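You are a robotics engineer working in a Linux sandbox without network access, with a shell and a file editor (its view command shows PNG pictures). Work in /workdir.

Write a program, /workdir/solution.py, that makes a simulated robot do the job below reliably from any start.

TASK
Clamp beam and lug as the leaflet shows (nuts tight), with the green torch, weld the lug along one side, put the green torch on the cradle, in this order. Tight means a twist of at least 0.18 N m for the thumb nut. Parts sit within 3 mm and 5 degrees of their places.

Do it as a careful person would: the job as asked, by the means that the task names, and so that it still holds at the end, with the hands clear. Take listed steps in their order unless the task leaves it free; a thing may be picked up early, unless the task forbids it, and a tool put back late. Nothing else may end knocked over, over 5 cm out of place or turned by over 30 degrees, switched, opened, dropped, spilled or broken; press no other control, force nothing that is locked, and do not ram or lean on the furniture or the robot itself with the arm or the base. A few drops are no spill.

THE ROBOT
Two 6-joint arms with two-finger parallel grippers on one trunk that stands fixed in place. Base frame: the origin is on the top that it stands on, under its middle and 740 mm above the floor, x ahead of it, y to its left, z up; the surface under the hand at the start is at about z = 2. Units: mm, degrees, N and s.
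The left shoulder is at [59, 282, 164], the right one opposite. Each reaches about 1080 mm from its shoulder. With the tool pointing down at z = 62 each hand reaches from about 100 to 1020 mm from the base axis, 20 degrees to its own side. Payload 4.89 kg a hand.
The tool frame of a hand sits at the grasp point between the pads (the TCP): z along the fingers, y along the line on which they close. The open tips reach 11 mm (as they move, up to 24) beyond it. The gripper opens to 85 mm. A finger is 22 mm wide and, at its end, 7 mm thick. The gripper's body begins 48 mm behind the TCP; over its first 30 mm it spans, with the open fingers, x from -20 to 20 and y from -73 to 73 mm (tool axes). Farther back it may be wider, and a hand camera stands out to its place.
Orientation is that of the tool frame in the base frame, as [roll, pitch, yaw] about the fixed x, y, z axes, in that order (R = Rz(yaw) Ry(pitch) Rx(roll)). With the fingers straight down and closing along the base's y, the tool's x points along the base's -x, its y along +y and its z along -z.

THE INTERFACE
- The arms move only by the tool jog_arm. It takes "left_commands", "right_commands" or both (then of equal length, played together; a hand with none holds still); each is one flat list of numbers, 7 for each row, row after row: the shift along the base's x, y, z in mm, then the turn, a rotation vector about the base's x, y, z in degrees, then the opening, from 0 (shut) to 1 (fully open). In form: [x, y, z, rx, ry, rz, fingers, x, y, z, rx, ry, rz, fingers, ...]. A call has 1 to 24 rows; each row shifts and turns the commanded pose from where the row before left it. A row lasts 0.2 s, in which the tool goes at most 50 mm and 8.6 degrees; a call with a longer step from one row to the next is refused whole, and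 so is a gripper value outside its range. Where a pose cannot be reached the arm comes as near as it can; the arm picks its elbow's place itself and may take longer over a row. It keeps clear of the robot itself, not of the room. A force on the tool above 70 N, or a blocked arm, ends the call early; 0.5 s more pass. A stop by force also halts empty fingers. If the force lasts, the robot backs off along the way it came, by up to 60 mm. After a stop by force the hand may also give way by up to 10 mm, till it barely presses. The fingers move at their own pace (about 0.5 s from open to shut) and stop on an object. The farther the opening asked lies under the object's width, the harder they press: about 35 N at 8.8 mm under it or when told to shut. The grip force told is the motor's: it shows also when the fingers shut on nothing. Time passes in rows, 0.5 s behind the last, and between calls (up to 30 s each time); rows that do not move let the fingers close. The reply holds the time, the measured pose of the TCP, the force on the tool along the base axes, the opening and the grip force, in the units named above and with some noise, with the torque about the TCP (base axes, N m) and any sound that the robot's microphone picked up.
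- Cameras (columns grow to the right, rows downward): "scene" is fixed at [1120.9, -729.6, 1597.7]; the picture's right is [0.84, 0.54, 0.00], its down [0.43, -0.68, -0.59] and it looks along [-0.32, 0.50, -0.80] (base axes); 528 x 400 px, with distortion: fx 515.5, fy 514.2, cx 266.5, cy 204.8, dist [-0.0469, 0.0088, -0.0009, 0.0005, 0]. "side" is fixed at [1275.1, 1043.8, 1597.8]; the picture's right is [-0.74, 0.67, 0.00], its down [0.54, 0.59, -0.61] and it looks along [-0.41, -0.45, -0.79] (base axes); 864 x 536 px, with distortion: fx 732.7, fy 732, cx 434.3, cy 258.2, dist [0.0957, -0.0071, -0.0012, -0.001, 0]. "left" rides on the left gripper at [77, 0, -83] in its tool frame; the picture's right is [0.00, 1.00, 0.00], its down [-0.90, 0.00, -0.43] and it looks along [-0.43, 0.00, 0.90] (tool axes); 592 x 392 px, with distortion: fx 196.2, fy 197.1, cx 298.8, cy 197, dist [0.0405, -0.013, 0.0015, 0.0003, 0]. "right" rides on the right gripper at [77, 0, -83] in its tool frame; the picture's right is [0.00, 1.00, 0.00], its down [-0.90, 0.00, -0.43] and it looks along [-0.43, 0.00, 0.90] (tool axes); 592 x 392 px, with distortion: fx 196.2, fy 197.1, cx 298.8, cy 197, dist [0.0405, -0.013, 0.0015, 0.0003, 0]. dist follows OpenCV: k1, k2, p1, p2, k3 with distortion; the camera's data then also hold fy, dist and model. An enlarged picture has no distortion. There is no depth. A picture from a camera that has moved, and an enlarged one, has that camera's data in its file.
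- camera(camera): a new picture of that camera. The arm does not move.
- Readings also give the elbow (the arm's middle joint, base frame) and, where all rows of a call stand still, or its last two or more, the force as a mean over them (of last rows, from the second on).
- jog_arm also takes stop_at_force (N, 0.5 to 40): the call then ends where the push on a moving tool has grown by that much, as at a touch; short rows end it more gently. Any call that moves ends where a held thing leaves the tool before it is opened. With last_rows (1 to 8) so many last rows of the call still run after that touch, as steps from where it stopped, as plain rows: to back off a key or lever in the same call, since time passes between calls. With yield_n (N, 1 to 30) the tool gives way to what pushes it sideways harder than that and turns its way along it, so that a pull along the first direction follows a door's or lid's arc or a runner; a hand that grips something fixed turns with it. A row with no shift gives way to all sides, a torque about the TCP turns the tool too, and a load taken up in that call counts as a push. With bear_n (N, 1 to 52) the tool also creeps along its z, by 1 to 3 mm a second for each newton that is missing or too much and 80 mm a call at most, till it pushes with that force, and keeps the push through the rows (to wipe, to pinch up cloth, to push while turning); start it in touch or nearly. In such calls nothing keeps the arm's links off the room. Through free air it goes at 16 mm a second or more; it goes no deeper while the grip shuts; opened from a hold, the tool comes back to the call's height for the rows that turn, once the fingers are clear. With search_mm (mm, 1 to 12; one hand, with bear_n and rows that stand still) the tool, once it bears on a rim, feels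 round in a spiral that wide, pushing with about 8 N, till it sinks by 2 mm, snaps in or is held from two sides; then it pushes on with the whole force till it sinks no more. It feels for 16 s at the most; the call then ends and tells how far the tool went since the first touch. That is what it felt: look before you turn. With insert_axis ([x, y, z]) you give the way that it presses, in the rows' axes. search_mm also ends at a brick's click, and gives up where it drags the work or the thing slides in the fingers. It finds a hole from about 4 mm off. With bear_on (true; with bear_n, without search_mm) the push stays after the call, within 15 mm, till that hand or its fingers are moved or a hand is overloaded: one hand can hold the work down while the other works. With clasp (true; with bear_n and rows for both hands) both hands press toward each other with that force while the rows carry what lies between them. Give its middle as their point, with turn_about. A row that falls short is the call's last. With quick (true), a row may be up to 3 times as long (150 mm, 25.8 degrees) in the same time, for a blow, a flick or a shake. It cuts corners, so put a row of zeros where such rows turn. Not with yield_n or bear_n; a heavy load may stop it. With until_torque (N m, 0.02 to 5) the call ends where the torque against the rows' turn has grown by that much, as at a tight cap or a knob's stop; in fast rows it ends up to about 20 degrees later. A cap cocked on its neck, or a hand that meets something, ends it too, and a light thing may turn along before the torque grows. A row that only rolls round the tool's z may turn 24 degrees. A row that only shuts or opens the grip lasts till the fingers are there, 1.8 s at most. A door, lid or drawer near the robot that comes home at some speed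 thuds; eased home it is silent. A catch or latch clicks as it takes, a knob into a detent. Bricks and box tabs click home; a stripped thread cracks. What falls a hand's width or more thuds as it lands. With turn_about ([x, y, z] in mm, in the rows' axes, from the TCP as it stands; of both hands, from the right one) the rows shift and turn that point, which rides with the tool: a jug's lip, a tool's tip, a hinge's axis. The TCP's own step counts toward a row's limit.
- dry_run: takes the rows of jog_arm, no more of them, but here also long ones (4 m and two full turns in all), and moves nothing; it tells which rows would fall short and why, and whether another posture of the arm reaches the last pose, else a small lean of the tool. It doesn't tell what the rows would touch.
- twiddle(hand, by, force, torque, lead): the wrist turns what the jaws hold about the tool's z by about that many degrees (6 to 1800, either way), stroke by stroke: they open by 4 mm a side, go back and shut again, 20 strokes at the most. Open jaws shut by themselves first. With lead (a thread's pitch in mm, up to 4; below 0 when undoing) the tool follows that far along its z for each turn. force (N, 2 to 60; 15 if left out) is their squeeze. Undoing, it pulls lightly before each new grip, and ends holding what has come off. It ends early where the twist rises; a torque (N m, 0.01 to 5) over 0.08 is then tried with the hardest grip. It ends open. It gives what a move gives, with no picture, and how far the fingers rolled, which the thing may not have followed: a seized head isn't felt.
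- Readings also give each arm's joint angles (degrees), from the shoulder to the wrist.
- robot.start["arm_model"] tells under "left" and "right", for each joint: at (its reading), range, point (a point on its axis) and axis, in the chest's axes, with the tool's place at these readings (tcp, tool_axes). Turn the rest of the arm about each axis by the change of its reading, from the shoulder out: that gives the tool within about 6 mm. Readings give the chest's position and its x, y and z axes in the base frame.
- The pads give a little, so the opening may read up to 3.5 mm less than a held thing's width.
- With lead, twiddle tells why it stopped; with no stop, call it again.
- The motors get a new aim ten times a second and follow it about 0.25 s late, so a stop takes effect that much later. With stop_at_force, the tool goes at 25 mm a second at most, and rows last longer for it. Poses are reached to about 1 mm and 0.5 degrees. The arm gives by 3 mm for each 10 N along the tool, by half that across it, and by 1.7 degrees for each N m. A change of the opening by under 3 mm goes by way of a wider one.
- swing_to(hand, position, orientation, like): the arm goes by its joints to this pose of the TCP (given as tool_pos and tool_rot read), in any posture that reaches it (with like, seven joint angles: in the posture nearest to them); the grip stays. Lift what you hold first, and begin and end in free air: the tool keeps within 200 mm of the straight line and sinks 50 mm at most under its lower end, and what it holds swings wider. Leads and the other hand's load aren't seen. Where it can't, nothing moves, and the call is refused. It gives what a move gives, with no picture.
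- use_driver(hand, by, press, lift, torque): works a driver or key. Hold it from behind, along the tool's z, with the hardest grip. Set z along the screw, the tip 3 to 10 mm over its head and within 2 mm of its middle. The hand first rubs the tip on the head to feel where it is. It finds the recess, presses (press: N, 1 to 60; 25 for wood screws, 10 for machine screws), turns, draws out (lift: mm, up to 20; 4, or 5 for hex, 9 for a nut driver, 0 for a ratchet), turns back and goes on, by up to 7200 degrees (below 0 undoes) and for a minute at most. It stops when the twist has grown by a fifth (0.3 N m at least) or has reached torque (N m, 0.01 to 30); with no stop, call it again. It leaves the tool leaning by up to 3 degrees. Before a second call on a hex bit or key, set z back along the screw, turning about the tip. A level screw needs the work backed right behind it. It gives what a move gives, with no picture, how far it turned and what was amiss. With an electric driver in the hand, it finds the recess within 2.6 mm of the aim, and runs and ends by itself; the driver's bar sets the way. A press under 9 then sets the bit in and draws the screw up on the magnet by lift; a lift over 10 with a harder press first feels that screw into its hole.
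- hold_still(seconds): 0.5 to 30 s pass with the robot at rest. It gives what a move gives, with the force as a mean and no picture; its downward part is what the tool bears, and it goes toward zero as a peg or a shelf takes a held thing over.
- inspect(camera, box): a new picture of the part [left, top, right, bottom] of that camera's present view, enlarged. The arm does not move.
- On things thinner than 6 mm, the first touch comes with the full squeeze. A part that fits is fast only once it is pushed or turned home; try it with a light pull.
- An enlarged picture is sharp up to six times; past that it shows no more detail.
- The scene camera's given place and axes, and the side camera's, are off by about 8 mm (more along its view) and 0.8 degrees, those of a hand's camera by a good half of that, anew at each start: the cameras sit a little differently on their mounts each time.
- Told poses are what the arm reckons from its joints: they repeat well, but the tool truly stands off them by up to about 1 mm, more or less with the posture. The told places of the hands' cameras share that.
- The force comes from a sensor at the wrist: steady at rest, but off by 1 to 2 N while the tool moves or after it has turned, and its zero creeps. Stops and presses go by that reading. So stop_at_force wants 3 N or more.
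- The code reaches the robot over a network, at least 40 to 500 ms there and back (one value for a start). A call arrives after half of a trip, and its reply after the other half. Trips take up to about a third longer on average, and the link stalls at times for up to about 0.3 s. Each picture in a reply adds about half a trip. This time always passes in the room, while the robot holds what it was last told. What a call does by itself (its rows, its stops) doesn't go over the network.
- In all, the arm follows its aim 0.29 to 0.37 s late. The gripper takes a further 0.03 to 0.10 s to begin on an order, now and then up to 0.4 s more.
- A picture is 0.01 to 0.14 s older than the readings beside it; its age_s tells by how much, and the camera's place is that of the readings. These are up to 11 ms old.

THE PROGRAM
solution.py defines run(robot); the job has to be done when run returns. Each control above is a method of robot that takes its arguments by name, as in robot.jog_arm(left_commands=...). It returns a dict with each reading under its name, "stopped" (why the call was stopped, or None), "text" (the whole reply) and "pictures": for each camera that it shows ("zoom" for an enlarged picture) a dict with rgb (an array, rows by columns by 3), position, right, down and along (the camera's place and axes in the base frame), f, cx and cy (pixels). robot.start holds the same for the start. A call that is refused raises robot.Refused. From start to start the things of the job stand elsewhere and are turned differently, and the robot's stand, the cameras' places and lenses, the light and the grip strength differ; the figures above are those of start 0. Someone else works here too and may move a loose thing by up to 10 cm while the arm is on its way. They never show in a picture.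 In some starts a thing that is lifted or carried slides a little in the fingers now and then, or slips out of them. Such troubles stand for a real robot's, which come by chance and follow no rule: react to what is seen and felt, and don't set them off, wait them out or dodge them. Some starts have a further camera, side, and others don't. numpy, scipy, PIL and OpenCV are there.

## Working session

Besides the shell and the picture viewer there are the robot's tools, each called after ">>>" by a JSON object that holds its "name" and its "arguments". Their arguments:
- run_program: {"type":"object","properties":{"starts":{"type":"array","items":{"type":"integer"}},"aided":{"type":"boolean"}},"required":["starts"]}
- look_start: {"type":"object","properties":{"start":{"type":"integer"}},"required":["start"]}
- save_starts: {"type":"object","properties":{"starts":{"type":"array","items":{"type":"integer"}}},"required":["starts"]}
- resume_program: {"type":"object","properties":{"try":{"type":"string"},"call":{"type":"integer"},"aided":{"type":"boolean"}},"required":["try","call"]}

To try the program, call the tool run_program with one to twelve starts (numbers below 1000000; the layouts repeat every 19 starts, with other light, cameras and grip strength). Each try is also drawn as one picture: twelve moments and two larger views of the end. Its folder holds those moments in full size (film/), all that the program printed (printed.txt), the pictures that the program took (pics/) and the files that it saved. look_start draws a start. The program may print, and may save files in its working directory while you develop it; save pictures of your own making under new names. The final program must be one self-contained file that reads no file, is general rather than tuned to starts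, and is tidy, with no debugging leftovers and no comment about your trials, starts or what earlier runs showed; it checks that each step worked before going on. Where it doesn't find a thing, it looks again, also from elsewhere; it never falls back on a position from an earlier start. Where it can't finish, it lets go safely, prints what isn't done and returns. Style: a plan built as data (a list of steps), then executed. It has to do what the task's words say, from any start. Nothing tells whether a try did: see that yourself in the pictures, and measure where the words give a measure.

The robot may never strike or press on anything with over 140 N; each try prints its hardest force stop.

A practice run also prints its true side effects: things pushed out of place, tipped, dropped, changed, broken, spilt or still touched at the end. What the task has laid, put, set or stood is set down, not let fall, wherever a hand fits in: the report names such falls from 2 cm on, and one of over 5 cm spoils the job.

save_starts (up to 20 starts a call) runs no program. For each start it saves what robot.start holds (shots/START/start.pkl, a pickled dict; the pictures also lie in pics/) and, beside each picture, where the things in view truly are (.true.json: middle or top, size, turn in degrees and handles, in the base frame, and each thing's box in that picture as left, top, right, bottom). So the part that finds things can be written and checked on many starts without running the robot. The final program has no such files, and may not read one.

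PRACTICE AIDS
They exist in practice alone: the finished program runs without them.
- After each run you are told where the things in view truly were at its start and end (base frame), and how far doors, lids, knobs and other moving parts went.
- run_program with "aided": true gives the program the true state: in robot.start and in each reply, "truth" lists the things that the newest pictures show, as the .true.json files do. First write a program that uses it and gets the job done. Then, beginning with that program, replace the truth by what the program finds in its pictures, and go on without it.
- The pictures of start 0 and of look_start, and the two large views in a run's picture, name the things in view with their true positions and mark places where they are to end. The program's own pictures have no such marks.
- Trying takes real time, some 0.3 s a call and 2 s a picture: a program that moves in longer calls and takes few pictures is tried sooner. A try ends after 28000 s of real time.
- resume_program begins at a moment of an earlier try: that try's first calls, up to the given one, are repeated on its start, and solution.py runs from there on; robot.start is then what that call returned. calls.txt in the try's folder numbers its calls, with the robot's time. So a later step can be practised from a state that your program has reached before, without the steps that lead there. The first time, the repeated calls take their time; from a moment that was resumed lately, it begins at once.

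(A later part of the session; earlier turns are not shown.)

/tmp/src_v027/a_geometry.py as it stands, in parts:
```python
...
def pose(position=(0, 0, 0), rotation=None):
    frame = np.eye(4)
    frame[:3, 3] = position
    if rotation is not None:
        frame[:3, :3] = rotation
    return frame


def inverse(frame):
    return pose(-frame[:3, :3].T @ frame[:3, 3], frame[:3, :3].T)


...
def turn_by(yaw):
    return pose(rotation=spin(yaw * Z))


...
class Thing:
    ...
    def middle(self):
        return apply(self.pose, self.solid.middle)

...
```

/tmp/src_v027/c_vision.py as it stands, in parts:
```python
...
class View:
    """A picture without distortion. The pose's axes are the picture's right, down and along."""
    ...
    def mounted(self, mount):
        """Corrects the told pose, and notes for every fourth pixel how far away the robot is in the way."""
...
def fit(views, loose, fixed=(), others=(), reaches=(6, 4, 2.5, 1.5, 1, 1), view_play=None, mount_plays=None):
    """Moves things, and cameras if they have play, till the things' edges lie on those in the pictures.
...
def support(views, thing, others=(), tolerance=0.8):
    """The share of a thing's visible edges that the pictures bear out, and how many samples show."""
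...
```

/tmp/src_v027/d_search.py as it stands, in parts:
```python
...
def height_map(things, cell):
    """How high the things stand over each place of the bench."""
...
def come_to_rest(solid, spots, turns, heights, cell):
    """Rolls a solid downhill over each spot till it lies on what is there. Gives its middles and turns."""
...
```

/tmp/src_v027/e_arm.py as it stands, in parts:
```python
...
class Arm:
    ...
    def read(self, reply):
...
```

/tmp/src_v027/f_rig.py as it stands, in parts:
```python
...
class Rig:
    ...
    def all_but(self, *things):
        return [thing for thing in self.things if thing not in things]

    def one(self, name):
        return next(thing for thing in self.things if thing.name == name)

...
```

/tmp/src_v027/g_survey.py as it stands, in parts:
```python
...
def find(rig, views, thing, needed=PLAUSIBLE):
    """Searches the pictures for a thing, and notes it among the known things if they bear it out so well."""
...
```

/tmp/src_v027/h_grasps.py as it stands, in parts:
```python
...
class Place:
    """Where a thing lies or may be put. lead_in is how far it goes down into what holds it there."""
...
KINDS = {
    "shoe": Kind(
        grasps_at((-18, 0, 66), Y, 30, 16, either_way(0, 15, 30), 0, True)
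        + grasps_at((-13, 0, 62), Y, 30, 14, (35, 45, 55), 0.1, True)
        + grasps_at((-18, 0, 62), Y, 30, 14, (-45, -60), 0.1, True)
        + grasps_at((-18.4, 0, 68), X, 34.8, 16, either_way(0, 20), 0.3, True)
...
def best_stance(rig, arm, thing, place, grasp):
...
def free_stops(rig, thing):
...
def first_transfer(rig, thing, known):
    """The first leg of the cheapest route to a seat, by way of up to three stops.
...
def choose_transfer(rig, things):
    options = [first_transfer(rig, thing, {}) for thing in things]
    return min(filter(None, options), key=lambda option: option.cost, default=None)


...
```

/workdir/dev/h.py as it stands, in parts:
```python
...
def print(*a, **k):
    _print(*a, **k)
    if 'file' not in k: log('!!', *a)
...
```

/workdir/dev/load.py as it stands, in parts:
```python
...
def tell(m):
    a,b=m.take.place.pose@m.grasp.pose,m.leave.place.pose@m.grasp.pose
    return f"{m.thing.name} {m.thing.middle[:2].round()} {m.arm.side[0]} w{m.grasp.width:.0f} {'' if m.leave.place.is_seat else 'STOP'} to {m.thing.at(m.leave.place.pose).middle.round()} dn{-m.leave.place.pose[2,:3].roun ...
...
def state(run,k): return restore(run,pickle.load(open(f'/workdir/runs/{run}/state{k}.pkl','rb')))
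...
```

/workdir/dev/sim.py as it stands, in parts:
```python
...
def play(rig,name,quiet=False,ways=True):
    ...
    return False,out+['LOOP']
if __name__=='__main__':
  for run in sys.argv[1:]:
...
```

```bash
cd /workdir; sed -n '220,400p' src/d_search.py; cat src/g_survey.py
```

```text
        scores = [edge_scores(edges, solid, middles[k:k + 5000], turns[k:k + 5000]) for k in range(0, len(turns), 5000)]
        best = np.argsort(-np.concatenate(scores))[:count]
        for play in blur * np.array([1, 0.8, 0.6, 0.4]):
            shakes = play * rng.normal(size=(len(best), 20, 6)) * np.linspace(0, 1.5, 20)[:, None]
            middles = (middles[best, None] + shakes[..., :3]).reshape(-1, 3)
            turns = spin(np.degrees(shakes[..., 3:].reshape(-1, 3)) * 1.5 / solid.radius) @ turns[best.repeat(20)]
            best = 20 * np.arange(len(best)) + edge_scores(edges, solid, middles, turns).reshape(-1, 20).argmax(1)
        middles, turns = middles[best], turns[best]
    return [pose(middle - turn @ solid.middle, turn) for middle, turn in zip(middles, turns)]


def fallen_guesses(views, solid, trail, scatter, others, count=40000, cell=3):
    """The likeliest poses of a solid that fell, and came to rest so far from a trail of points."""
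    rng = np.random.default_rng(len(views))
    spots = trail[rng.integers(len(trail), size=count), :2] + scatter * rng.normal(size=(count, 2))
    turns = Rotation.from_quat(rng.normal(size=(count, 4))).as_matrix()
    yield from likeliest(views, solid, *come_to_rest(solid, spots, turns, height_map(others, cell), cell), others)


def shaken_guesses(views, thing, frame, scatter, others, count=12000):
    """The likeliest poses of a thing that has shifted and turned by about so much along and round a frame's axes."""
    shakes = np.random.default_rng(len(views)).normal(size=(count, 6)) * scatter
    turns = spin(shakes[:, 3:] @ frame[:3, :3].T)
    middles = apply(frame, shakes[:, :3]) + turns @ (thing.middle - frame[:3, 3])
    yield from likeliest(views, thing.solid, middles, turns @ thing.pose[:3, :3], others)


# ---------------------------------------------------------------- looking the bench over

CLEAR, SURE, PLAUSIBLE = 0.68, 0.58, 0.45
HAND_MOUNT_PLAY = np.array([5, 5, 6, 0.6, 0.6, 0.6])
FIXED_MOUNT_PLAY = np.array([8, 8, 18, 0.9, 0.9, 0.9])
VIEW_PLAY = (0.3, 0.3, 0.3, 0.04, 0.04, 0.04)
PARTS = ("beam", "shoe", "shoe", "strap", "strap", "nut", "nut", "lug", "torch")


def station(position, yaw, lean=(0, 0, 0)):
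    return pose(position, spin(lean) @ spin(yaw * Z) @ POINTING_DOWN)


STATIONS = {"left": [station((540, 380, 290), -90, (18, 0, 0)), station((530, 320, 290), 80, (18, 0, 0)),
                     station((530, 400, 370), 125, (38, 26, 0)), station((590, 270, 290), 160, (0, 8, 0))],
            "right": [station((540, -150, 300), -90), station((550, -130, 300), 90, (-5, 0, 0)),
                      station((500, 130, 290), 90, (20, 0, 0)), station((590, 70, 290), 150, (12, 8, 0))]}


def by_edges(levels, period, colour=None, rest=np.eye(4)):
    return lambda rig, views, thing: standing_guesses(views, thing.solid, levels, period, colour, rest)


def by_paint(colour):
    def guesses(rig, views, thing):
        others = rig.all_but(thing, *rig.unsettled)
        blobs = [blob for blob in colour_blobs(views, colour, others)[:3] if len(blob) > 100]
        for blob in blobs:
            yield from tumbled_guesses(views, thing.solid, colour, blob, others)
    return guesses


def by_falling(rig, views, thing):
    if thing in rig.unsettled:
        others = rig.all_but(*rig.unsettled)
        yield from shaken_guesses(views, thing, pose(thing.middle), (4, 4, 4, 15, 15, 10), others)
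        for scatter in (30, 60, 110):
            yield from fallen_guesses(views, thing.solid, rig.unsettled[thing], scatter, others)


def by_host(host, offset, scatter):
    def guesses(rig, views, thing):
        frame = rig.one(host).pose @ offset
        yield from (frame, rig.one(host).pose @ turn_by(180) @ offset)
        frame = rig.homes.get(thing.name, frame)
        yield from shaken_guesses(views, thing.at(frame), frame, scatter, rig.all_but(thing, *rig.unsettled))
    return guesses


SEARCHES = {
    "leaflet": (LEAFLET, [by_edges([0, 265], 360)]),
    "card": (CARD, [by_edges([0, 169], 360)]),
    "welder": (WELDER, [by_host("earth lead", WELDER_ON_LEAD, (30, 30, 0, 0, 0, 10)), by_edges([20, 280], 360, "red")]),
    "board": (BOARD, [by_edges([14, 28], 360)]),
    "holder": (HOLDER, [by_edges([8, 26], 180)]),
    "cradle": (CRADLE, [by_edges([4], 180)]),
    "beam": (BEAM, [by_edges([80], 180), by_edges([46], 180, rest=resting(BEAM, Y)), by_falling]),
    "shoe": (SHOE, [by_paint("blue"), by_falling]),
    "strap": (STRAP, [by_paint("yellow"), by_falling]),
    "nut": (NUT, [by_edges([floor + NUT_HEIGHT], 1, "brass", pose(floor * Z)) for floor in (0, PLATE_TOP, 14)]
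            + [by_edges([13], 1, "brass", resting(NUT, Z)), by_falling]),
    "lug": (LUG, [by_host("holder", LUG_IN_HOLDER, (20, 1.5, 0.5, 8, 3, 2)),
                  by_edges([6], 360, rest=resting(LUG, Y)), by_falling]),
    "torch": (TORCH, [by_host("cradle", TORCH_IN_CRADLE, (15, 2, 3, 25, 3, 3)), by_falling]),
}


def find(rig, views, thing, needed=PLAUSIBLE):
    """Searches the pictures for a thing, and notes it among the known things if they bear it out so well."""
    guesses = (guess for search in SEARCHES[thing.name][1] for guess in search(rig, views, thing))
    if thing.pose is not None:
        guesses = itertools.chain([thing.pose], guesses)
    play = FREE if thing.name in PARTS else STANDING
    score, found = best_fit(views, thing, guesses, play, rig.all_but(thing, *rig.unsettled), max(needed, SURE))
    if score > needed:
        thing.pose = shifted(found, -min(apply(found, thing.solid.corners)[:, 2].min(), 0) * Z)
        rig.things = [*rig.all_but(thing), thing]
        rig.unsettled.pop(thing, None)
        rig.homes.setdefault(thing.name, thing.pose)
    return score > needed


def overview(rig):
    """The bench from the hands at rest and, half by half, from the fixed cameras."""
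    for side in ("right", "left"):
        rig.park(rig.arms[side])
    views = [rig.look("left"), rig.look("right")]
    return views + [rig.look(camera, np.array([450, y, 70]), 350)
                    for camera in rig.finders if camera not in rig.arms for y in (-90, 380)]


def tour(rig, offset=(0, 0, 0)):
    """Pictures of the bench from all cameras, those on the hands at several stations."""
    views = overview(rig)
    for side, stations in STATIONS.items():
        arm = rig.arms[side]
        rig.set_fingers(arm, FULL_OPENING)
        for frame in stations:
            rig.travel(arm, arm.joints_for(shifted(frame, offset * arm.mirror))[0])
            views.append(rig.look(side))
        rig.park(arm)
    return views


def find_all(rig, views, things):
    """Finds the things, if need be with further pictures from elsewhere."""
    for offset, needed in ((None, 0.62), ((0, 0, 0), 0.56), ((40, 40, 30), 0.52), ((-50, 10, 20), 0.48)):
        if offset and things:
            views = views[-8:] + tour(rig, offset)
        things = [thing for thing in things
                  if not find(rig, views, thing, needed if thing in rig.unsettled else PLAUSIBLE)]
    if things:
        raise DeadEnd(f"the {things[0].name} is nowhere to be seen")


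def calibrate(rig, views, landmarks, share):
    """Works out how the cameras sit on their mounts, from things that stand level on the bench."""
    plays = {camera: share * (HAND_MOUNT_PLAY if camera in rig.arms else FIXED_MOUNT_PLAY) for camera in rig.mounts}
    corrections = fit(views, dict.fromkeys(landmarks, STANDING), others=rig.things, reaches=(6, 5, 4, 3, 2, 1.5, 1, 1),
                      view_play=VIEW_PLAY, mount_plays=plays)
    rig.mounts = {camera: mount @ corrections[camera] for camera, mount in rig.mounts.items()}
    for view in views:
        view.mounted(rig.mounts[view.camera])


def survey(rig):
    """Finds the plate, tunes the cameras on it, and then finds everything else."""
    rig.things, rig.homes = [], {}
    views = tour(rig)
    plate = Thing("plate", PLATE, standing_guesses(views[:1], PLATE, [PLATE_TOP], 180)[0])
    calibrate(rig, views, [plate], 1)
    holes_apart = [plate.pose @ pose([x, y, 0]) for x in range(-100, 101, 50) for y in (-50, 0, 50)]
    plate.pose = max(holes_apart, key=lambda frame: support(views, plate.at(frame))[0])
    if support(views, plate)[0] < SURE:
        rig.mounts = dict.fromkeys(rig.mounts, np.eye(4))
        raise Trouble("the plate is nowhere to be seen")
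    fittings = [Thing("earth lead", FEET_AND_EARTH_LEAD, plate.pose @ turn_by(yaw)) for yaw in (0, 180)]
    rig.things = [plate, max(fittings, key=lambda thing: support(views, thing, [plate], 2)[0])]
    for name in ("leaflet", "card", "board"):
        find(rig, views, Thing(name, SEARCHES[name][0], None))
    calibrate(rig, views, [thing for thing in rig.things if thing.name in ("plate", "board")], 0.3)
    find_all(rig, views, [Thing(name, SEARCHES[name][0], None) for name in ("welder", "holder", "cradle")])
    find_all(rig, views, [Thing(name, SEARCHES[name][0], None) for name in PARTS])
```

```bash
cd /workdir; cat > /tmp/f1.py <<'E'
exec(open('/workdir/dev/load.py').read())
np.set_printoptions(precision=1,suppress=True,linewidth=200)
rig=state('020_start89',5)
for t in rig.things: print(t.name,t.middle,t in rig.fitted)
def pic(run,k,cam):
    d=json.load(open(f'/workdir/runs/{run}/pics/{k}_zoom.json')); d['rgb']=cv2.imread(f'/workdir/runs/{run}/pics/{k}_zoom.png')[...,::-1].copy()
    return View(cam,d,np.array([[0,0,-900.,1]])).mounted(np.eye(4))
views=[pic('027_start127',k,c) for k,c in ((431,'scene'),(434,'side'),(432,'right'),(433,'left'))]
pickle.dump(0,open('/tmp/x.pkl','wb'))
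s=[t for t in rig.things if t.name=='strap' and t not in rig.fitted][0]
f=[t for t in rig.things if t.name=='strap' and t in rig.fitted][0]
if f.middle[1]<200: f.pose=rig.one('plate').pose@turn_by(180)@inverse(rig.one('plate').pose)@f.pose
others=rig.all_but(s)
marks=[t for t in others if t.name=='plate' or t in rig.fitted]
fit(views,{},marks,others,(20,14,10,8,6,4,2.5,2,1.5),(8,8,8,1,1,1))
print([support([v],rig.one('plate'),others) for v in views])
rig.unsettled[s]=np.array([[590,142,60.]])
print(find(rig,views,s),s.middle,s.pose,support(views,s,others))
pickle.dump([(t.name,t.pose) for t in rig.things],open('/tmp/w127.pkl','wb'))
E
python /tmp/f1.py
```

```text
plate [490.3 199.6  21. ] False
earth lead [370.1 337.9  11.5] False
card [188.4 280.6  84.5] False
board [ 545.1 -125.8   14. ] False
welder [110.8 780.3 170.3] False
holder [390.6 459.6  13. ] False
cradle [584.2 546.6  43.5] False
beam [490.3 199.3  91.9] True
strap [490.5 278.5 151.4] True
strap [ 685.9 -132.9   24.3] False
nut [627.7 397.9   8.5] False
nut [382.  580.9   8.5] False
lug [390.6 459.5  48.5] False
torch [552.8 535.2  63. ] False
shoe [490.4 305.5  89. ] True
shoe [490.2  93.7  89. ] True
leaflet [210.1 -99.9 132.6] False
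[(np.float32(0.7938837), 204), (np.float32(0.8183408), 344), (np.float32(0.83980024), 121), (np.float32(0.69547355), 42)]
True [590.6 141.6  41.7] [[ -0.4   0.7  -0.6 618.9]
 [  0.4   0.7   0.6 115.7]
 [  0.8   0.   -0.5  17.9]
 [  0.    0.    0.    1. ]] (np.float32(0.8174316), 1129)
```

```bash
cd /workdir; cat > /tmp/w127.py <<'E'
exec(open('/workdir/dev/sim.py').read().split("if __name__")[0])
np.set_printoptions(precision=1,suppress=True,linewidth=200)
rig=state('020_start89',5)
for t,(n,p) in zip([],[]): pass
W=pickle.load(open('/tmp/w127.pkl','rb'))
s=[t for t in rig.things if t.name=='strap' and t not in rig.fitted][0]
s.pose=W[-1][1]
E
cat > /tmp/f2.py <<'E'
exec(open('/tmp/w127.py').read())
t=time.time(); m=choose_transfer(rig,[s]); print(m and tell(m),time.time()-t)
for a in rig.arms.values():
    for k,g in enumerate(KINDS['strap'].grasps):
        st=best_stance(rig,a,s,Place(s.pose,15),g)
        if st.cost<np.inf:
            stops=free_stops(rig,s); c=[best_stance(rig,a,s,p,g).cost for p in stops]
            print(a.side,k,g.pose[:3,3],g.pose[:3,2],round(st.cost,1),len(stops),np.isfinite(c).sum())
E
python /tmp/f2.py
```

```text
None 0.5138342380523682
left 20 [74.   0.  20.2] [0. 0. 1.] 2.3 153 24
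left 21 [74.   0.  20.2] [0. 0. 1.] 2.6 153 22
left 63 [88.7  0.  26.3] [-0.7  0.   0.7] 0.3 153 15
left 64 [84.4  0.  23. ] [-0.5  0.   0.9] 0.4 153 27
left 65 [84.4  0.  23. ] [-0.5  0.   0.9] 0.6 153 28
left 66 [79.4  0.  20.9] [-0.3  0.   1. ] 1.1 153 26
left 67 [79.4  0.  20.9] [-0.3  0.   1. ] 1.4 153 27
right 63 [88.7  0.  26.3] [-0.7  0.   0.7] 1.2 153 4
```

```bash
cd /workdir; cat > /tmp/f3.py <<'E'
exec(open('/tmp/w127.py').read())
stops=free_stops(rig,s); known={}
import collections
res=collections.defaultdict(list)
for p in stops:
    s.pose=p.pose; m=first_transfer(rig,s,known)
    res[str(-p.pose[2,:3].round(1))].append(round(m.cost) if m else '-')
for k,v in res.items(): print(k,*v)
E
python /tmp/f3.py
```

```text
[ 0.2  0.  -1. ] 1 1 0 0 1 1 0 0 1 1 0 3 1 1 0 0 1 1 1
[ 0.2 -0.  -1. ] 0 0 0 1 0 0 0 1 0 0 0 1 0 1 1 1 0 0 0 1 0
[0.1 1.  0.1] 13 13 13 13 10 8 13 13 13 8 13 9 8 13 16 13 13 13 8 13 9 8 13 13 13 13 13 13 13 13 13 13 13 13 8 13 8 9 9 9 13
[ 0.1 -1.   0.1] 8 13 13 8 13 13 13 8 13 13 13 8 8 13 13 8 13 13 13 13 8 10 13 9 13 13 13 13 13 13 13 9 13 13 13 13 8 9 13 13 13
[-0.5  0.   0.9] - - - - - - - - - - - - - - - -
[-0.5 -0.   0.9] - - - - - - - - - - - - - - -
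```

```bash
cd /workdir; ls dev; cat > dev/audit.py <<'E'
"""samples fallen poses, and asks the planner whether they can be recovered"""
exec(open('/workdir/dev/sim.py').read().split("if __name__")[0])
np.set_printoptions(precision=1,suppress=True,linewidth=200)
NAMES={1:'shoe',2:'shoe',3:'beam',4:'strap',5:'strap',6:'nut',7:'nut',8:'lug'}
RUNS=[f'026_start{k}' for k in range(114,126)]+['020_start%d'%k for k in (88,89,90,91,92,93,94)]
import os
RUNS=[r for r in RUNS if os.path.exists(f'/workdir/runs/{r}/state9.pkl')]
def case(seed):
    rng=np.random.default_rng(seed); run=RUNS[rng.integers(len(RUNS))]; step=1+seed%8; name=NAMES[step]
    rig=state(run,step); after=state(run,step+1)
    seat=after.fitted[-1]
    rest=[t.middle for t in after.all_but(*after.fitted) if t.name==name]
    thing=max([t for t in rig.all_but(*rig.fitted) if t.name==name],key=lambda t:min([np.linalg.norm(t.middle-m) for m in rest]+[999]))
    u=rng.uniform()**1.5; spot=(thing.middle+(seat.middle-thing.middle)*u)[:2]+rng.normal(size=2)*25
    spot[0]=min(spot[0],730)
    H=height_map(rig.all_but(thing),3); n=60
    turn=Rotation.from_quat(rng.normal(size=(1,4))).as_matrix(); mid=np.append(spot,999)
    for k in range(12):
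        spots=mid[:2]+rng.normal(size=(n,2))*3*(np.arange(n)>0)[:,None]
        m,t=come_to_rest(thing.solid,spots,turn.repeat(n,0),H,3)
        score=m[:,2]+0.45*np.linalg.norm(spots-mid[:2],axis=1); b=score.argmin()
        if score[b]>mid[2]-0.3: break
        mid,turn=m[b],t[b:b+1]
    thing.pose=pose(mid-turn[0]@thing.solid.middle,turn[0])
    return run,step,rig,thing
if __name__=='__main__':
    seeds=eval(sys.argv[1])
    for seed in seeds:
        run,step,rig,thing=case(seed); head=f'{seed} {run} s{step} {thing.name} {thing.middle.round()} plate y{rig.one("plate").middle[1]:.0f} dn{-thing.pose[2,:3]}'
        t=time.process_time(); outs=[]
        for _ in range(2):
            ok,out=play(rig,thing.name,ways=False); outs+=out
            if not ok or thing in rig.fitted: break
        print('OK  ' if ok else 'FAIL',head,f'{time.process_time()-t:.0f}s n{len(outs)}','|',' || '.join(outs),flush=True)
E
export OMP_NUM_THREADS=1 OPENBLAS_NUM_THREADS=1
(timeout 560 python dev/audit.py "range(0,200)" > /tmp/a0.txt 2>&1 &) ; timeout 560 python dev/audit.py "range(200,400)" > /tmp/a1.txt 2>&1; cat /tmp/a0.txt /tmp/a1.txt | awk '{print $1,$5}' | sort | uniq -c; grep -h ^FAIL /tmp/a[01].txt | cut -d'|' -f1
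```

```text
build.py
cal.py
draw.py
dv.py
ed.py
h.py
kin.py
layouts.txt
lg.sh
lib0.py
load.py
m.py
m0.png
m1.png
m2.png
m3.png
m4.pkl
mod1.py
mod2.py
mont.py
par.sh
pfit.py
show.py
sim.py
sum.py
t.png
t1.png
tile.py
x1.py
x2.py
x3.py
x4.py
      1 FAIL lug
      1 FAIL nut
      2 FAIL strap
      6 OK beam
      3 OK lug
      9 OK nut
     12 OK shoe
     10 OK strap
FAIL 7 020_start93 s8 lug [460. 209.  74.] plate y200 dn[1.  0.1 0.1] 40s n2 
FAIL 12 026_start123 s5 strap [533. 163.  63.] plate y250 dn[ 0. -1. -0.] 25s n1 
FAIL 22 026_start125 s7 nut [605. 166.  11.] plate y150 dn[-0.9  0.4  0.4] 21s n1 
FAIL 211 026_start116 s4 strap [587. -23.  22.] plate y150 dn[-0.3 -0.6  0.7] 32s n3 
```

```bash
cd /workdir; cat /tmp/a0.txt /tmp/a1.txt | cut -d'|' -f1 | cut -c1-110; grep -h ^FAIL /tmp/a[01].txt | cut -d'|' -f2- | cut -c1-400; uptime; ps aux --sort=-%cpu | head -4 | cut -c1-150
```

```text
OK   0 020_start89 s1 shoe [690.  55.  21.] plate y200 dn[0.9 0.  0.4] 4s n2 
OK   1 026_start121 s2 shoe [492. 238.  63.] plate y199 dn[0.9 0.  0.4] 2s n2 
OK   2 020_start89 s3 beam [640. 175.  62.] plate y200 dn[0.2 0.  1. ] 0s n1 
OK   3 020_start89 s4 strap [425. -84.  35.] plate y200 dn[ 0.6  0.  -0.8] 1s n1 
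OK   4 026_start124 s5 strap [433. 153.  96.] plate y250 dn[-1.  -0.   0.2] 3s n3 
OK   5 026_start124 s6 nut [477. 236. 141.] plate y250 dn[-0.  0.  1.] 87s n4 
OK   6 026_start120 s7 nut [482. 439.   9.] plate y250 dn[ 0.  0. -1.] 11s n2 
FAIL 7 020_start93 s8 lug [460. 209.  74.] plate y200 dn[1.  0.1 0.1] 40s n2 
OK   8 026_start124 s1 shoe [458. 132.  70.] plate y250 dn[-0.   1.   0.3] 1s n1 
OK   9 026_start120 s2 shoe [610.  94.  51.] plate y250 dn[-0.7 -0.   0.7] 2s n2 
OK   10 026_start125 s3 beam [634.  38.  41.] plate y150 dn[ 0. -0. -1.] 0s n1 
OK   11 026_start116 s4 strap [626. -31.  18.] plate y150 dn[0.1 1.  0.1] 6s n5 
FAIL 12 026_start123 s5 strap [533. 163.  63.] plate y250 dn[ 0. -1. -0.] 25s n1 
OK   13 020_start90 s6 nut [548. 126.  54.] plate y250 dn[-0.9 -0.4 -0.2] 27s n3 
OK   14 026_start116 s7 nut [576. 261.  51.] plate y150 dn[0. 0. 1.] 141s n3 
OK   15 020_start90 s8 lug [418. 296.  45.] plate y250 dn[-0. -1.  0.] 1s n2 
OK   16 026_start122 s1 shoe [654. -12.  35.] plate y250 dn[0.1 0.9 0.5] 6s n4 
OK   17 026_start125 s2 shoe [ 589. -140.   42.] plate y150 dn[-0.  -1.   0.3] 2s n2 
OK   18 020_start90 s3 beam [573. 222.  81.] plate y250 dn[0.1 0.1 1. ] 1s n1 
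OK   19 026_start122 s4 strap [480. 174. 150.] plate y250 dn[0.  1.  0.2] 4s n2 
OK   20 020_start90 s5 strap [550.  92.  61.] plate y250 dn[-0.  0. -1.] 0s n1 
OK   21 026_start118 s6 nut [552. 288.  51.] plate y149 dn[ 0.  0. -1.] 3s n2 
FAIL 22 026_start125 s7 nut [605. 166.  11.] plate y150 dn[-0.9  0.4  0.4] 21s n1 
OK   23 026_start114 s8 lug [426. 315.  46.] plate y250 dn[0. 1. 0.] 91s n4 
OK   24 026_start119 s1 shoe [603.  20.  30.] plate y251 dn[0.9 0.2 0.3] 6s n4 
OK   25 026_start121 s2 shoe [ 384. -226.   28.] plate y199 dn[ 0.  -1.   0.3] 1s n2 
OK   26 020_start89 s3 beam [688. 278.  41.] plate y200 dn[-0. -0.  1.] 0s n1 
OK   27 026_start114 s4 strap [660. -31.  27.] plate y250 dn[ 0.3 -1.   0. ] 5s n4 
OK   28 026_start123 s5 strap [522. 112.  62.] plate y250 dn[ 0.1  1.  -0.1] 4s n3 
OK   200 026_start114 s1 shoe [425. 214.  69.] plate y250 dn[-0.2  1.   0.3] 2s n1 
OK   201 026_start118 s2 shoe [547. -84.  32.] plate y149 dn[ 0.9 -0.2  0.2] 2s n2 
OK   202 026_start116 s3 beam [562. 170.  83.] plate y150 dn[0. 0. 1.] 0s n1 
OK   203 026_start118 s4 strap [442. -75.  26.] plate y149 dn[-0.1 -1.   0.2] 7s n4 
OK   204 026_start125 s5 strap [534.  40.  71.] plate y150 dn[ 0.  0. -1.] 2s n2 
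OK   205 026_start122 s6 nut [703. 399.   9.] plate y250 dn[-0.  0. -1.] 2s n1 
OK   206 026_start122 s7 nut [684. 500.   9.] plate y250 dn[ 0. -0. -1.] 1s n1 
OK   207 026_start115 s8 lug [428. 398.  46.] plate y249 dn[-0.2  1.  -0.2] 6s n3 
OK   208 020_start90 s1 shoe [543.  88.  51.] plate y250 dn[0.7 0.  0.7] 3s n3 
OK   209 026_start124 s2 shoe [567.  70.  31.] plate y250 dn[ 0.2 -0.9  0.4] 2s n2 
OK   210 026_start118 s3 beam [590. 156.  74.] plate y149 dn[ 0.3  0.2 -0.9] 0s n1 
FAIL 211 026_start116 s4 strap [587. -23.  22.] plate y150 dn[-0.3 -0.6  0.7] 32s n3 
OK   212 026_start114 s5 strap [608. -93.  31.] plate y250 dn[-0.5 -0.   0.9] 64s n4 
OK   213 026_start116 s6 nut [573. 167.  53.] plate y150 dn[-0.9  0.4  0.4] 145s n4 
OK   214 026_start114 s7 nut [576. 441.   9.] plate y250 dn[0. 0. 1.] 226s n4 
 SHOVE right [ 4. 14.  0.] lean 35 room [36.  6. 40.] 25s || FAIL no hand can get at the lug as it lies
 FAIL no hand can get at the strap as it lies
 FAIL no hand can get at the nut as it lies
 strap [364.  12.] r w22 STOP to [319. 150.  24.] dn[ 0.2 -0.  -1. ] cost 7.2 (1.8 0.0) lean 5 5 2s  || strap [319. 150.] l w41  to [489. 229. 151.] dn[ 0. -0. -1.] cost 0.5 (0.1 0.3) lean 0 10 1s  || FAIL no hand can get at the strap as it lies
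 15:46:04 up 12:30,  0 users,  load average: 0.16, 1.05, 0.94
USER       PID %CPU %MEM    VSZ   RSS TTY      STAT START   TIME COMMAND
root      6025  0.6  0.0      0     0 ?        I    07:51   3:17 [kdamond.0]
root         1  0.6  0.3  67552 14492 ?        S<Ll 03:15   4:46 /process_api --firecracker-init --addr 0.0.0.0:2024 --max-ws-buffer-size 32768 --bloc
```

```bash
cd /workdir; grep -hE "^OK +(5|14|23|212|213|214|13|11|16) " /tmp/a[01].txt | sed 's/||/\n   /g; s/|/\n   /' | cut -c1-150; grep -n "def hand_balls" -B3 -A32 src/*.py | cut -d- -f3- ; grep -n "def tip_reach" -A5 src/*.py | cut -d- -f3-; grep -n "SHOVING_OPENING" src/*.py | head -2
```

```text
OK   5 026_start124 s6 nut [477. 236. 141.] plate y250 dn[-0.  0.  1.] 87s n4 
    nut [443. 624.] l w29  to [490. 130. 156.] dn[-0.  0. -1.] cost 2.2 (2.2 0.0) lean 0 0 37s  
    nut [477. 236.] r w29 STOP to [415. 100.  56.] dn[-1.  0. -0.] cost 26.0 (5.9 3.3) lean 45 45 37s  
    nut [415. 100.] l w29 STOP to [660. 420.   9.] dn[ 0. -0. -1.] cost 12.2 (3.2 2.0) lean 55 35 11s  
    nut [660. 420.] l w29  to [490. 370. 155.] dn[-0.  0. -1.] cost 0.5 (0.5 0.0) lean 0 0 1s 
OK   11 026_start116 s4 strap [626. -31.  18.] plate y150 dn[0.1 1.  0.1] 6s n5 
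    strap [364.  12.] r w22 STOP to [319. 150.  24.] dn[ 0.2 -0.  -1. ] cost 7.2 (1.8 0.0) lean 5 5 2s  
    strap [319. 150.] l w41  to [489. 229. 151.] dn[ 0. -0. -1.] cost 0.5 (0.1 0.3) lean 0 10 1s  
    strap [626. -31.] l w8 STOP to [659. -20.  17.] dn[0.1 1.  0.1] cost 14.5 (1.4 0.3) lean 5 6 1s  
    strap [659. -20.] l w37 STOP to [659. 150.  24.] dn[ 0.2 -0.  -1. ] cost 8.3 (1.5 1.2) lean 49 46 1s  
    strap [659. 150.] l w41  to [489.  71. 151.] dn[-0.  0. -1.] cost 0.7 (0.3 0.3) lean 0 10 0s 
OK   13 020_start90 s6 nut [548. 126.  54.] plate y250 dn[-0.9 -0.4 -0.2] 27s n3 
    nut [616. 463.] l w29  to [489. 130. 156.] dn[ 0.  0. -1.] cost 1.2 (1.2 0.0) lean 0 0 16s  
    nut [548. 126.] l w29 STOP to [659.  80.   8.] dn[-0.  0. -1.] cost 12.7 (3.5 2.0) lean 43 35 10s  
    nut [659.  80.] l w29  to [489. 370. 155.] dn[ 0.  0. -1.] cost 0.6 (0.5 0.1) lean 0 0 1s 
OK   14 026_start116 s7 nut [576. 261.  51.] plate y150 dn[0. 0. 1.] 141s n3 
    nut [576. 261.] l w29 STOP to [564.   0.  56.] dn[-1. -0.  0.] cost 23.5 (2.9 3.3) lean 45 45 96s  
    nut [564.   0.] l w29 STOP to [659. 320.   9.] dn[ 0.  0. -1.] cost 12.8 (3.8 1.9) lean 55 35 44s  
    nut [659. 320.] l w29  to [489. 270. 156.] dn[-0. -0. -1.] cost 0.5 (0.5 0.0) lean 0 0 1s 
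OK   16 026_start122 s1 shoe [654. -12.  35.] plate y250 dn[0.1 0.9 0.5] 6s n4 
    shoe [627.  98.] l w10 STOP to [490. 150.  72.] dn[-1.  0. -0.] cost 7.3 (0.0 0.3) lean 0 0 2s  
    shoe [490. 150.] l w30  to [490. 356.  89.] dn[-0. -0. -1.] cost 2.4 (1.2 1.1) lean 45 45 2s  
    shoe [654. -12.] l w35 STOP to [490. 150.  70.] dn[-0.1  1.   0.2] cost 8.9 (0.6 0.3) lean 31 15 1s  
    shoe [490. 150.] l w35  to [490. 144.  89.] dn[ 0.  0. -1.] cost 3.4 (1.4 1.5) lean 49 55 1s 
OK   23 026_start114 s8 lug [426. 315.  46.] plate y250 dn[0. 1. 0.] 91s n4 
    SHOVE right [-13. -48.   0.] lean 35 room [34.  3. 40.] 22s 
    SHOVE right [-35.  35.   0.] lean 48 room [15.  4. 40.] 68s 
    lug [378. 302.] l w64 STOP to [390. 510.  49.] dn[-0. -0. -1.] cost 10.3 (2.9 1.4) lean 45 45 1s  
    lug [390. 510.] l w6  to [490. 250. 173.] dn[-0. -0. -1.] cost 1.0 (0.1 0.8) lean 15 15 1s 
OK   212 026_start114 s5 strap [608. -93.  31.] plate y250 dn[-0.5 -0.   0.9] 64s n4 
    SHOVE right [35. 35.  0.] lean 20 room [23.  7. 40.] 62s 
    strap [643. -57.] l w8 STOP to [660. 250.  17.] dn[0.1 1.  0.1] cost 21.0 (7.1 1.0) lean 73 45 1s  
    strap [660. 250.] l w37 STOP to [660.  80.  24.] dn[ 0.2  0.  -1. ] cost 8.4 (0.8 2.0) lean 34 60 1s  
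    strap [660.  80.] l w41  to [490. 329. 151.] dn[-0. -0. -1.] cost 0.5 (0.0 0.4) lean 0 10 1s 
OK   213 026_start116 s6 nut [573. 167.  53.] plate y150 dn[-0.9  0.4  0.4] 145s n4 
    nut [650. 351.] l w29  to [489.  30. 155.] dn[ 0. -0. -1.] cost 0.5 (0.5 0.0) lean 0 0 65s  
    nut [573. 167.] l w29 STOP to [414.   0.  56.] dn[-1.  0.  0.] cost 17.9 (0.9 0.3) lean 4 20 66s  
    nut [414.   0.] l w29 STOP to [659. 320.   9.] dn[ 0.  0. -1.] cost 12.2 (3.2 1.9) lean 55 35 13s  
    nut [659. 320.] l w29  to [489. 270. 156.] dn[-0. -0. -1.] cost 0.5 (0.5 0.0) lean 0 0 1s 
OK   214 026_start114 s7 nut [576. 441.   9.] plate y250 dn[0. 0. 1.] 226s n4 
    nut [576. 441.] l w29 STOP to [320. 165.   8.] dn[-0.  0.  1.] cost 33.5 (2.7 2.5) lean 0 0 107s  
    nut [320. 165.] r w29 STOP to [415. 100.  56.] dn[-1.  0. -0.] cost 23.8 (3.0 4.1) lean 45 45 104s  
    nut [415. 100.] l w29 STOP to [660. 420.   9.] dn[ 0. -0. -1.] cost 12.2 (3.2 2.0) lean 55 35 14s  
    nut [660. 420.] l w29  to [490. 370. 155.] dn[-0. -0. -1.] cost 0.6 (0.5 0.0) lean 0 0 1s 
    return np.sqrt(57.15 ** 2 - (opening / 2 - 4.9) ** 2) - 32


src/e_arm.py:17:def hand_balls(opening):
    """Balls (x, y, z, radius) in the tool frame that make up the hand; the last three are its camera."""
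    pad, tip = opening / 2, tip_reach(opening)
    finger = [(x, pad + 3.7, tip - back, 3.7) for x in (-7.3, 0, 7.3) for back in (3.7, 11, 19, 27, 34)]
    finger += [(x, pad + y, tip - 1, 1) for x in (-10, 10) for y in (1, 6)]
    for x in (-5, 5):
        finger += [(x, pad + 7.5, tip - 17, 5), (x, pad + 10, tip - 27, 8), (x, pad + 14, tip - 39, 11),
                   (x, pad + 21, tip - 50, 11), (x, pad / 2 + 40, tip / 2 - 61, 11), (2 * x, 6, -58, 10),
                   (x, 50 + pad / 5, -66 - pad / 2, 12), (2 * x, pad / 2 + 11, tip / 2 - 61, 10)]
    finger = np.array(finger)
    plug = [(-32, 0, -102, 22), (-44, 0, -168, 7), *itertools.product([-48], (-12, 12), (-89, -116), [6])]
    body = [(0, 12, -100, 38), (0, -12, -100, 38), (0, 0, -135, 42), (0, 0, -175, 42),
            (55, 0, -120, 22), (83, 9, -96, 28), (83, -9, -96, 28)]
    return np.vstack([finger, finger * [1, -1, 1, 1], plug, body])


def chain(start, end, radius, count):
    shares = np.linspace(0, 1, count)[:, None]
    centres = start[:, None] + shares * (end - start)[:, None]
    return np.concatenate([centres, np.full((*centres.shape[:2], 1), radius)], axis=2)


def ball_gaps(a, b):
    """The narrowest gap between two sets of balls, for each posture."""
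    between = np.linalg.norm(a[..., :, None, :3] - b[..., None, :, :3], axis=-1)
    return (between - a[..., :, None, 3] - b[..., None, :, 3]).min((-2, -1))


class Arm:
    """One arm's geometry and newest readings. The left arm is worked out as a mirrored right arm."""

    SHOULDER_BALLS, LINK_BALLS = 5, 36

src/e_arm.py:12:def tip_reach(opening):
    """How far the finger tips stand out beyond the TCP."""
    return np.sqrt(57.15 ** 2 - (opening / 2 - 4.9) ** 2) - 32


def hand_balls(opening):
src/e_arm.py:5:FULL_OPENING, SHOVING_OPENING, EMPTY_OPENING = 85, 6, 1.5
src/f_rig.py:192:        self.set_fingers(arm, SHOVING_OPENING)
```

```bash
cd /workdir; cat src/e_arm.py | sed -n '30,200p'; sed -n 1,45p src/b_models.py
```

```text
    return np.vstack([finger, finger * [1, -1, 1, 1], plug, body])


def chain(start, end, radius, count):
    shares = np.linspace(0, 1, count)[:, None]
    centres = start[:, None] + shares * (end - start)[:, None]
    return np.concatenate([centres, np.full((*centres.shape[:2], 1), radius)], axis=2)


def ball_gaps(a, b):
    """The narrowest gap between two sets of balls, for each posture."""
    between = np.linalg.norm(a[..., :, None, :3] - b[..., None, :, :3], axis=-1)
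    return (between - a[..., :, None, 3] - b[..., None, :, 3]).min((-2, -1))


class Arm:
    """One arm's geometry and newest readings. The left arm is worked out as a mirrored right arm."""

    SHOULDER_BALLS, LINK_BALLS = 5, 36

    def __init__(self, side, start):
        model = start["arm_model"][side]
        self.side = side
        self.base = np.add(start["chest position"], model["point"][0])
        self.mirror = np.array([1, 1 if side == "right" else -1, 1])
        limits = np.delete(model["range"], 2, axis=0)
        self.low = np.maximum(limits[:, 0] + 4, [-55, -50, 17, 15, 28, -180])
        self.high = np.minimum(limits[:, 1] - 4, [75, 80, 148, 190, 152, 180])
        self.held = self.grip = self.held_width = self.held_from = None
        self.way_out = []
        self.read(start)
        self.aim = self.pose
        self.asked_opening = min(self.opening, FULL_OPENING)

    def read(self, reply):
        def reading(name):
            return np.array(reply[f"{self.side}_{name}"], float)

        self.pose = pose(reading("tool_pos"), Rotation.from_euler("xyz", reading("tool_rot"), degrees=True).as_matrix())
        self.force, self.torque = reading("contact_force"), reading("wrist_torque")
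        self.opening, self.squeeze = float(reading("opening")), float(reading("grasp_force"))
        self.joints = self.joints_for(self.pose)[0]

    def joints_for(self, frames):
        """Joint angles, elbow up, for tool poses; NaN where out of reach."""
        frames = np.reshape(frames, (-1, 4, 4))
        tool_x, tool_z = frames[:, :3, 0] * self.mirror, frames[:, :3, 2] * self.mirror
        wrist = (frames[:, :3, 3] - self.base) * self.mirror - HAND * tool_z
        with np.errstate(invalid="ignore"):
            swing = np.arctan2(wrist[:, 1], wrist[:, 0]) - np.arcsin(WRIST_ASIDE / np.hypot(*wrist[:, :2].T))
            ahead = np.outer(np.cos(swing), X) + np.outer(np.sin(swing), Y)
            lean = np.arccos(np.clip(np.sum(tool_z * np.cross(Z, ahead), axis=1), -1, 1))
            pitch = np.arctan2(-np.sum(tool_z * ahead, axis=1), -tool_z[:, 2])
            out, up = np.sum(wrist * ahead, axis=1) - WRIST * np.cos(pitch), wrist[:, 2] + WRIST * np.sin(pitch)
            elbow = np.arccos((out ** 2 + up ** 2 - UPPER_ARM ** 2 - FOREARM ** 2) / (2 * UPPER_ARM * FOREARM))
        lift = np.arctan2(out, up) - np.arctan2(FOREARM * np.sin(elbow), UPPER_ARM + FOREARM * np.cos(elbow))
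        back = np.outer(np.sin(pitch), Z) - np.cos(pitch)[:, None] * ahead
        roll = np.arctan2(np.sum(tool_x * np.cross(tool_z, back), axis=1), np.sum(tool_x * back, axis=1))
        return np.degrees(np.column_stack([swing, lift, elbow, lift + elbow - pitch, lean, roll]))

    def allows(self, joints):
        return np.all((joints >= self.low) & (joints <= self.high), axis=-1)

    def posture(self, joints):
        """Tool poses and the balls of the links, from the shoulder out, for rows of joint angles."""
        swing, lift, elbow, bend, lean, roll = np.radians(np.reshape(joints, (-1, 6))).T[..., None]
        ahead = np.cos(swing) * X + np.sin(swing) * Y
        aside = np.cross(Z, ahead)
        upper = UPPER_ARM * (np.sin(lift) * ahead + np.cos(lift) * Z)
        fore = upper + FOREARM * (np.sin(lift + elbow) * ahead + np.cos(lift + elbow) * Z)
        pitch = lift + elbow - bend
        back = np.sin(pitch) * Z - np.cos(pitch) * ahead
        wrist = fore + WRIST_ASIDE * aside - WRIST * back
        tool_z = np.cos(lean) * aside - np.sin(lean) * (np.sin(pitch) * ahead + np.cos(pitch) * Z)
        tool_x = np.cos(roll) * back + np.sin(roll) * np.cross(tool_z, back)
        balls = np.concatenate([chain(100 * aside, 160 * aside, 61, 2),
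                                chain(SHOULDER_ASIDE * aside, upper + SHOULDER_ASIDE * aside, 52, 12),
                                chain(0.93 * upper + 180 * aside, upper, 68, 1),
                                chain(upper + 20 * aside, upper + 140 * aside, 60, 3),
                                chain(upper + ELBOW_ASIDE * aside, fore + ELBOW_ASIDE * aside, 42, 10),
                                chain(fore - 15 * aside, fore + 90 * aside, 45, 3),
                                chain(wrist + 115 * back, wrist + 40 * back, 45, 3),
                                chain(wrist - 18 * tool_z, wrist + 25 * tool_z, 45, 2)], axis=1)
        balls[..., :3] = balls[..., :3] * self.mirror + self.base
        frames = np.tile(np.eye(4), (len(balls), 1, 1))
        frames[:, :3, 3] = (wrist + HAND * tool_z) * self.mirror + self.base
        frames[:, :3, 0], frames[:, :3, 2] = tool_x * self.mirror, tool_z * self.mirror
        frames[:, :3, 1] = np.cross(frames[:, :3, 2], frames[:, :3, 0])
        return frames, balls

    def balls(self, joints=None, opening=None, held=None):
        """The links, the hand and a held thing (posed in the tool frame) as balls, for each row of joint angles."""
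        frames, links = self.posture(self.joints if joints is None else joints)
        hand = hand_balls(self.opening if opening is None else opening)
        if held is not None:
            points = apply(held.pose, held.solid.points[::max(1, len(held.solid.points) // 150)])
            hand = np.vstack([hand, np.pad(points, ((0, 0), (0, 1)))])
        placed = np.tile(hand, (len(frames), 1, 1))
        placed[..., :3] = hand[:, :3] @ frames[:, :3, :3].transpose(0, 2, 1) + frames[:, None, :3, 3]
        return np.concatenate([links, placed], axis=1)


# ---------------------------------------------------------------- the things of the job, each in its own frame

PLATE_TOP = 42
SHOE_FLOOR, POST_TOP, STUD_TOP, STUD_X, PIN_LENGTH = 10, 90, 105, -20, 11
STRAP_THICKNESS, FORK_TOP = 8, 48
NUT_HEIGHT, THREAD_PITCH = 17, 1.25
LUG_HALF_LENGTH, LUG_HALF_THICKNESS = 32, 3
NOZZLE_WAY = unit([1, 0, -1])
NOZZLE_END = 40 * X + 78 * NOZZLE_WAY
TORCH_IN_CRADLE = pose([64.5, 0, 85])
LUG_IN_HOLDER = pose([0, 0, 8])
WELDER_ON_LEAD = pose([580, 365, 0]) @ turn_by(-90)


def octagon(width, height, corner):
    return [(a * y, b * z) for a in (-1, 1) for b in (-1, 1)
            for y, z in ((width, height - corner), (width - corner, height))]


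def sign(depth, width, height, lean):
    """A flat foot and a face that leans back from its front edge, in strips so that their boxes hug it."""
    levels = np.linspace(0, 1, int(height / 14))
    face = [np.array([(depth / 2 - lean * share - back, side * width / 2, height * share)
                      for share in (low, high) for back in (0, 1) for side in (-1, 1)])
            for low, high in zip(levels, levels[1:])]
    return Solid([box(-depth / 2, depth / 2 - 0.5, -width / 2, width / 2, 0, 0.8), *face], spacing=8)


PLATE_HOLES = [(x, y, PLATE_TOP) for x in range(-150, 151, 50) for y in (-75, -25, 25, 75)]
PLATE = Solid([box(-175, 175, -100, 100, 0, PLATE_TOP)],
              [(hole, 8, Z) for hole in PLATE_HOLES]
              + [((x, y, PLATE_TOP + 0.2), 13.1, Z) for x in (-100, 100) for y in (-25, 25)], spacing=6)
FEET_AND_EARTH_LEAD = Solid(
    [box(175, 198, 58, 92, 0, 8), box(-198, -175, 58, 92, 0, 8), box(92.5, 107.5, 100, 122, 6, 23),
     *cord([(100, 122, 14), (103, 144, 12), (125, 160, 5), (190, 172, 5), (290, 178, 5), (470, 167, 5)], 4.5)],
    spacing=8)
SHOE = Solid([box(-35.8, 24, -34, 34, 0, SHOE_FLOOR),
              np.vstack([box(-35.8, -1, -15, 15, 9, POST_TOP - 2), box(-35.8, -3, -15, 15, 9, POST_TOP)]),
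              *both_sides(prism(-0.6, 24, [(23.7, 9), (34, 9), (34, 30), (25.7, 30), (23.7, 28)])),
              *both_sides(turned(25 * Y, [(1, 7.8), (1.5 - PIN_LENGTH, 7.8), (-PIN_LENGTH, 6.3)])),
              turned(STUD_X * X, [(POST_TOP - 1, 4), (STUD_TOP - 1, 4), (STUD_TOP, 3)])], spacing=3)
BEAM = Solid([box(-100, 100, -23, 23, 0, 5), box(-100, 100, -23, 23, 75, 80), box(-100, 100, -1.9, 1.9, 1, 79)],
             spacing=4)
```

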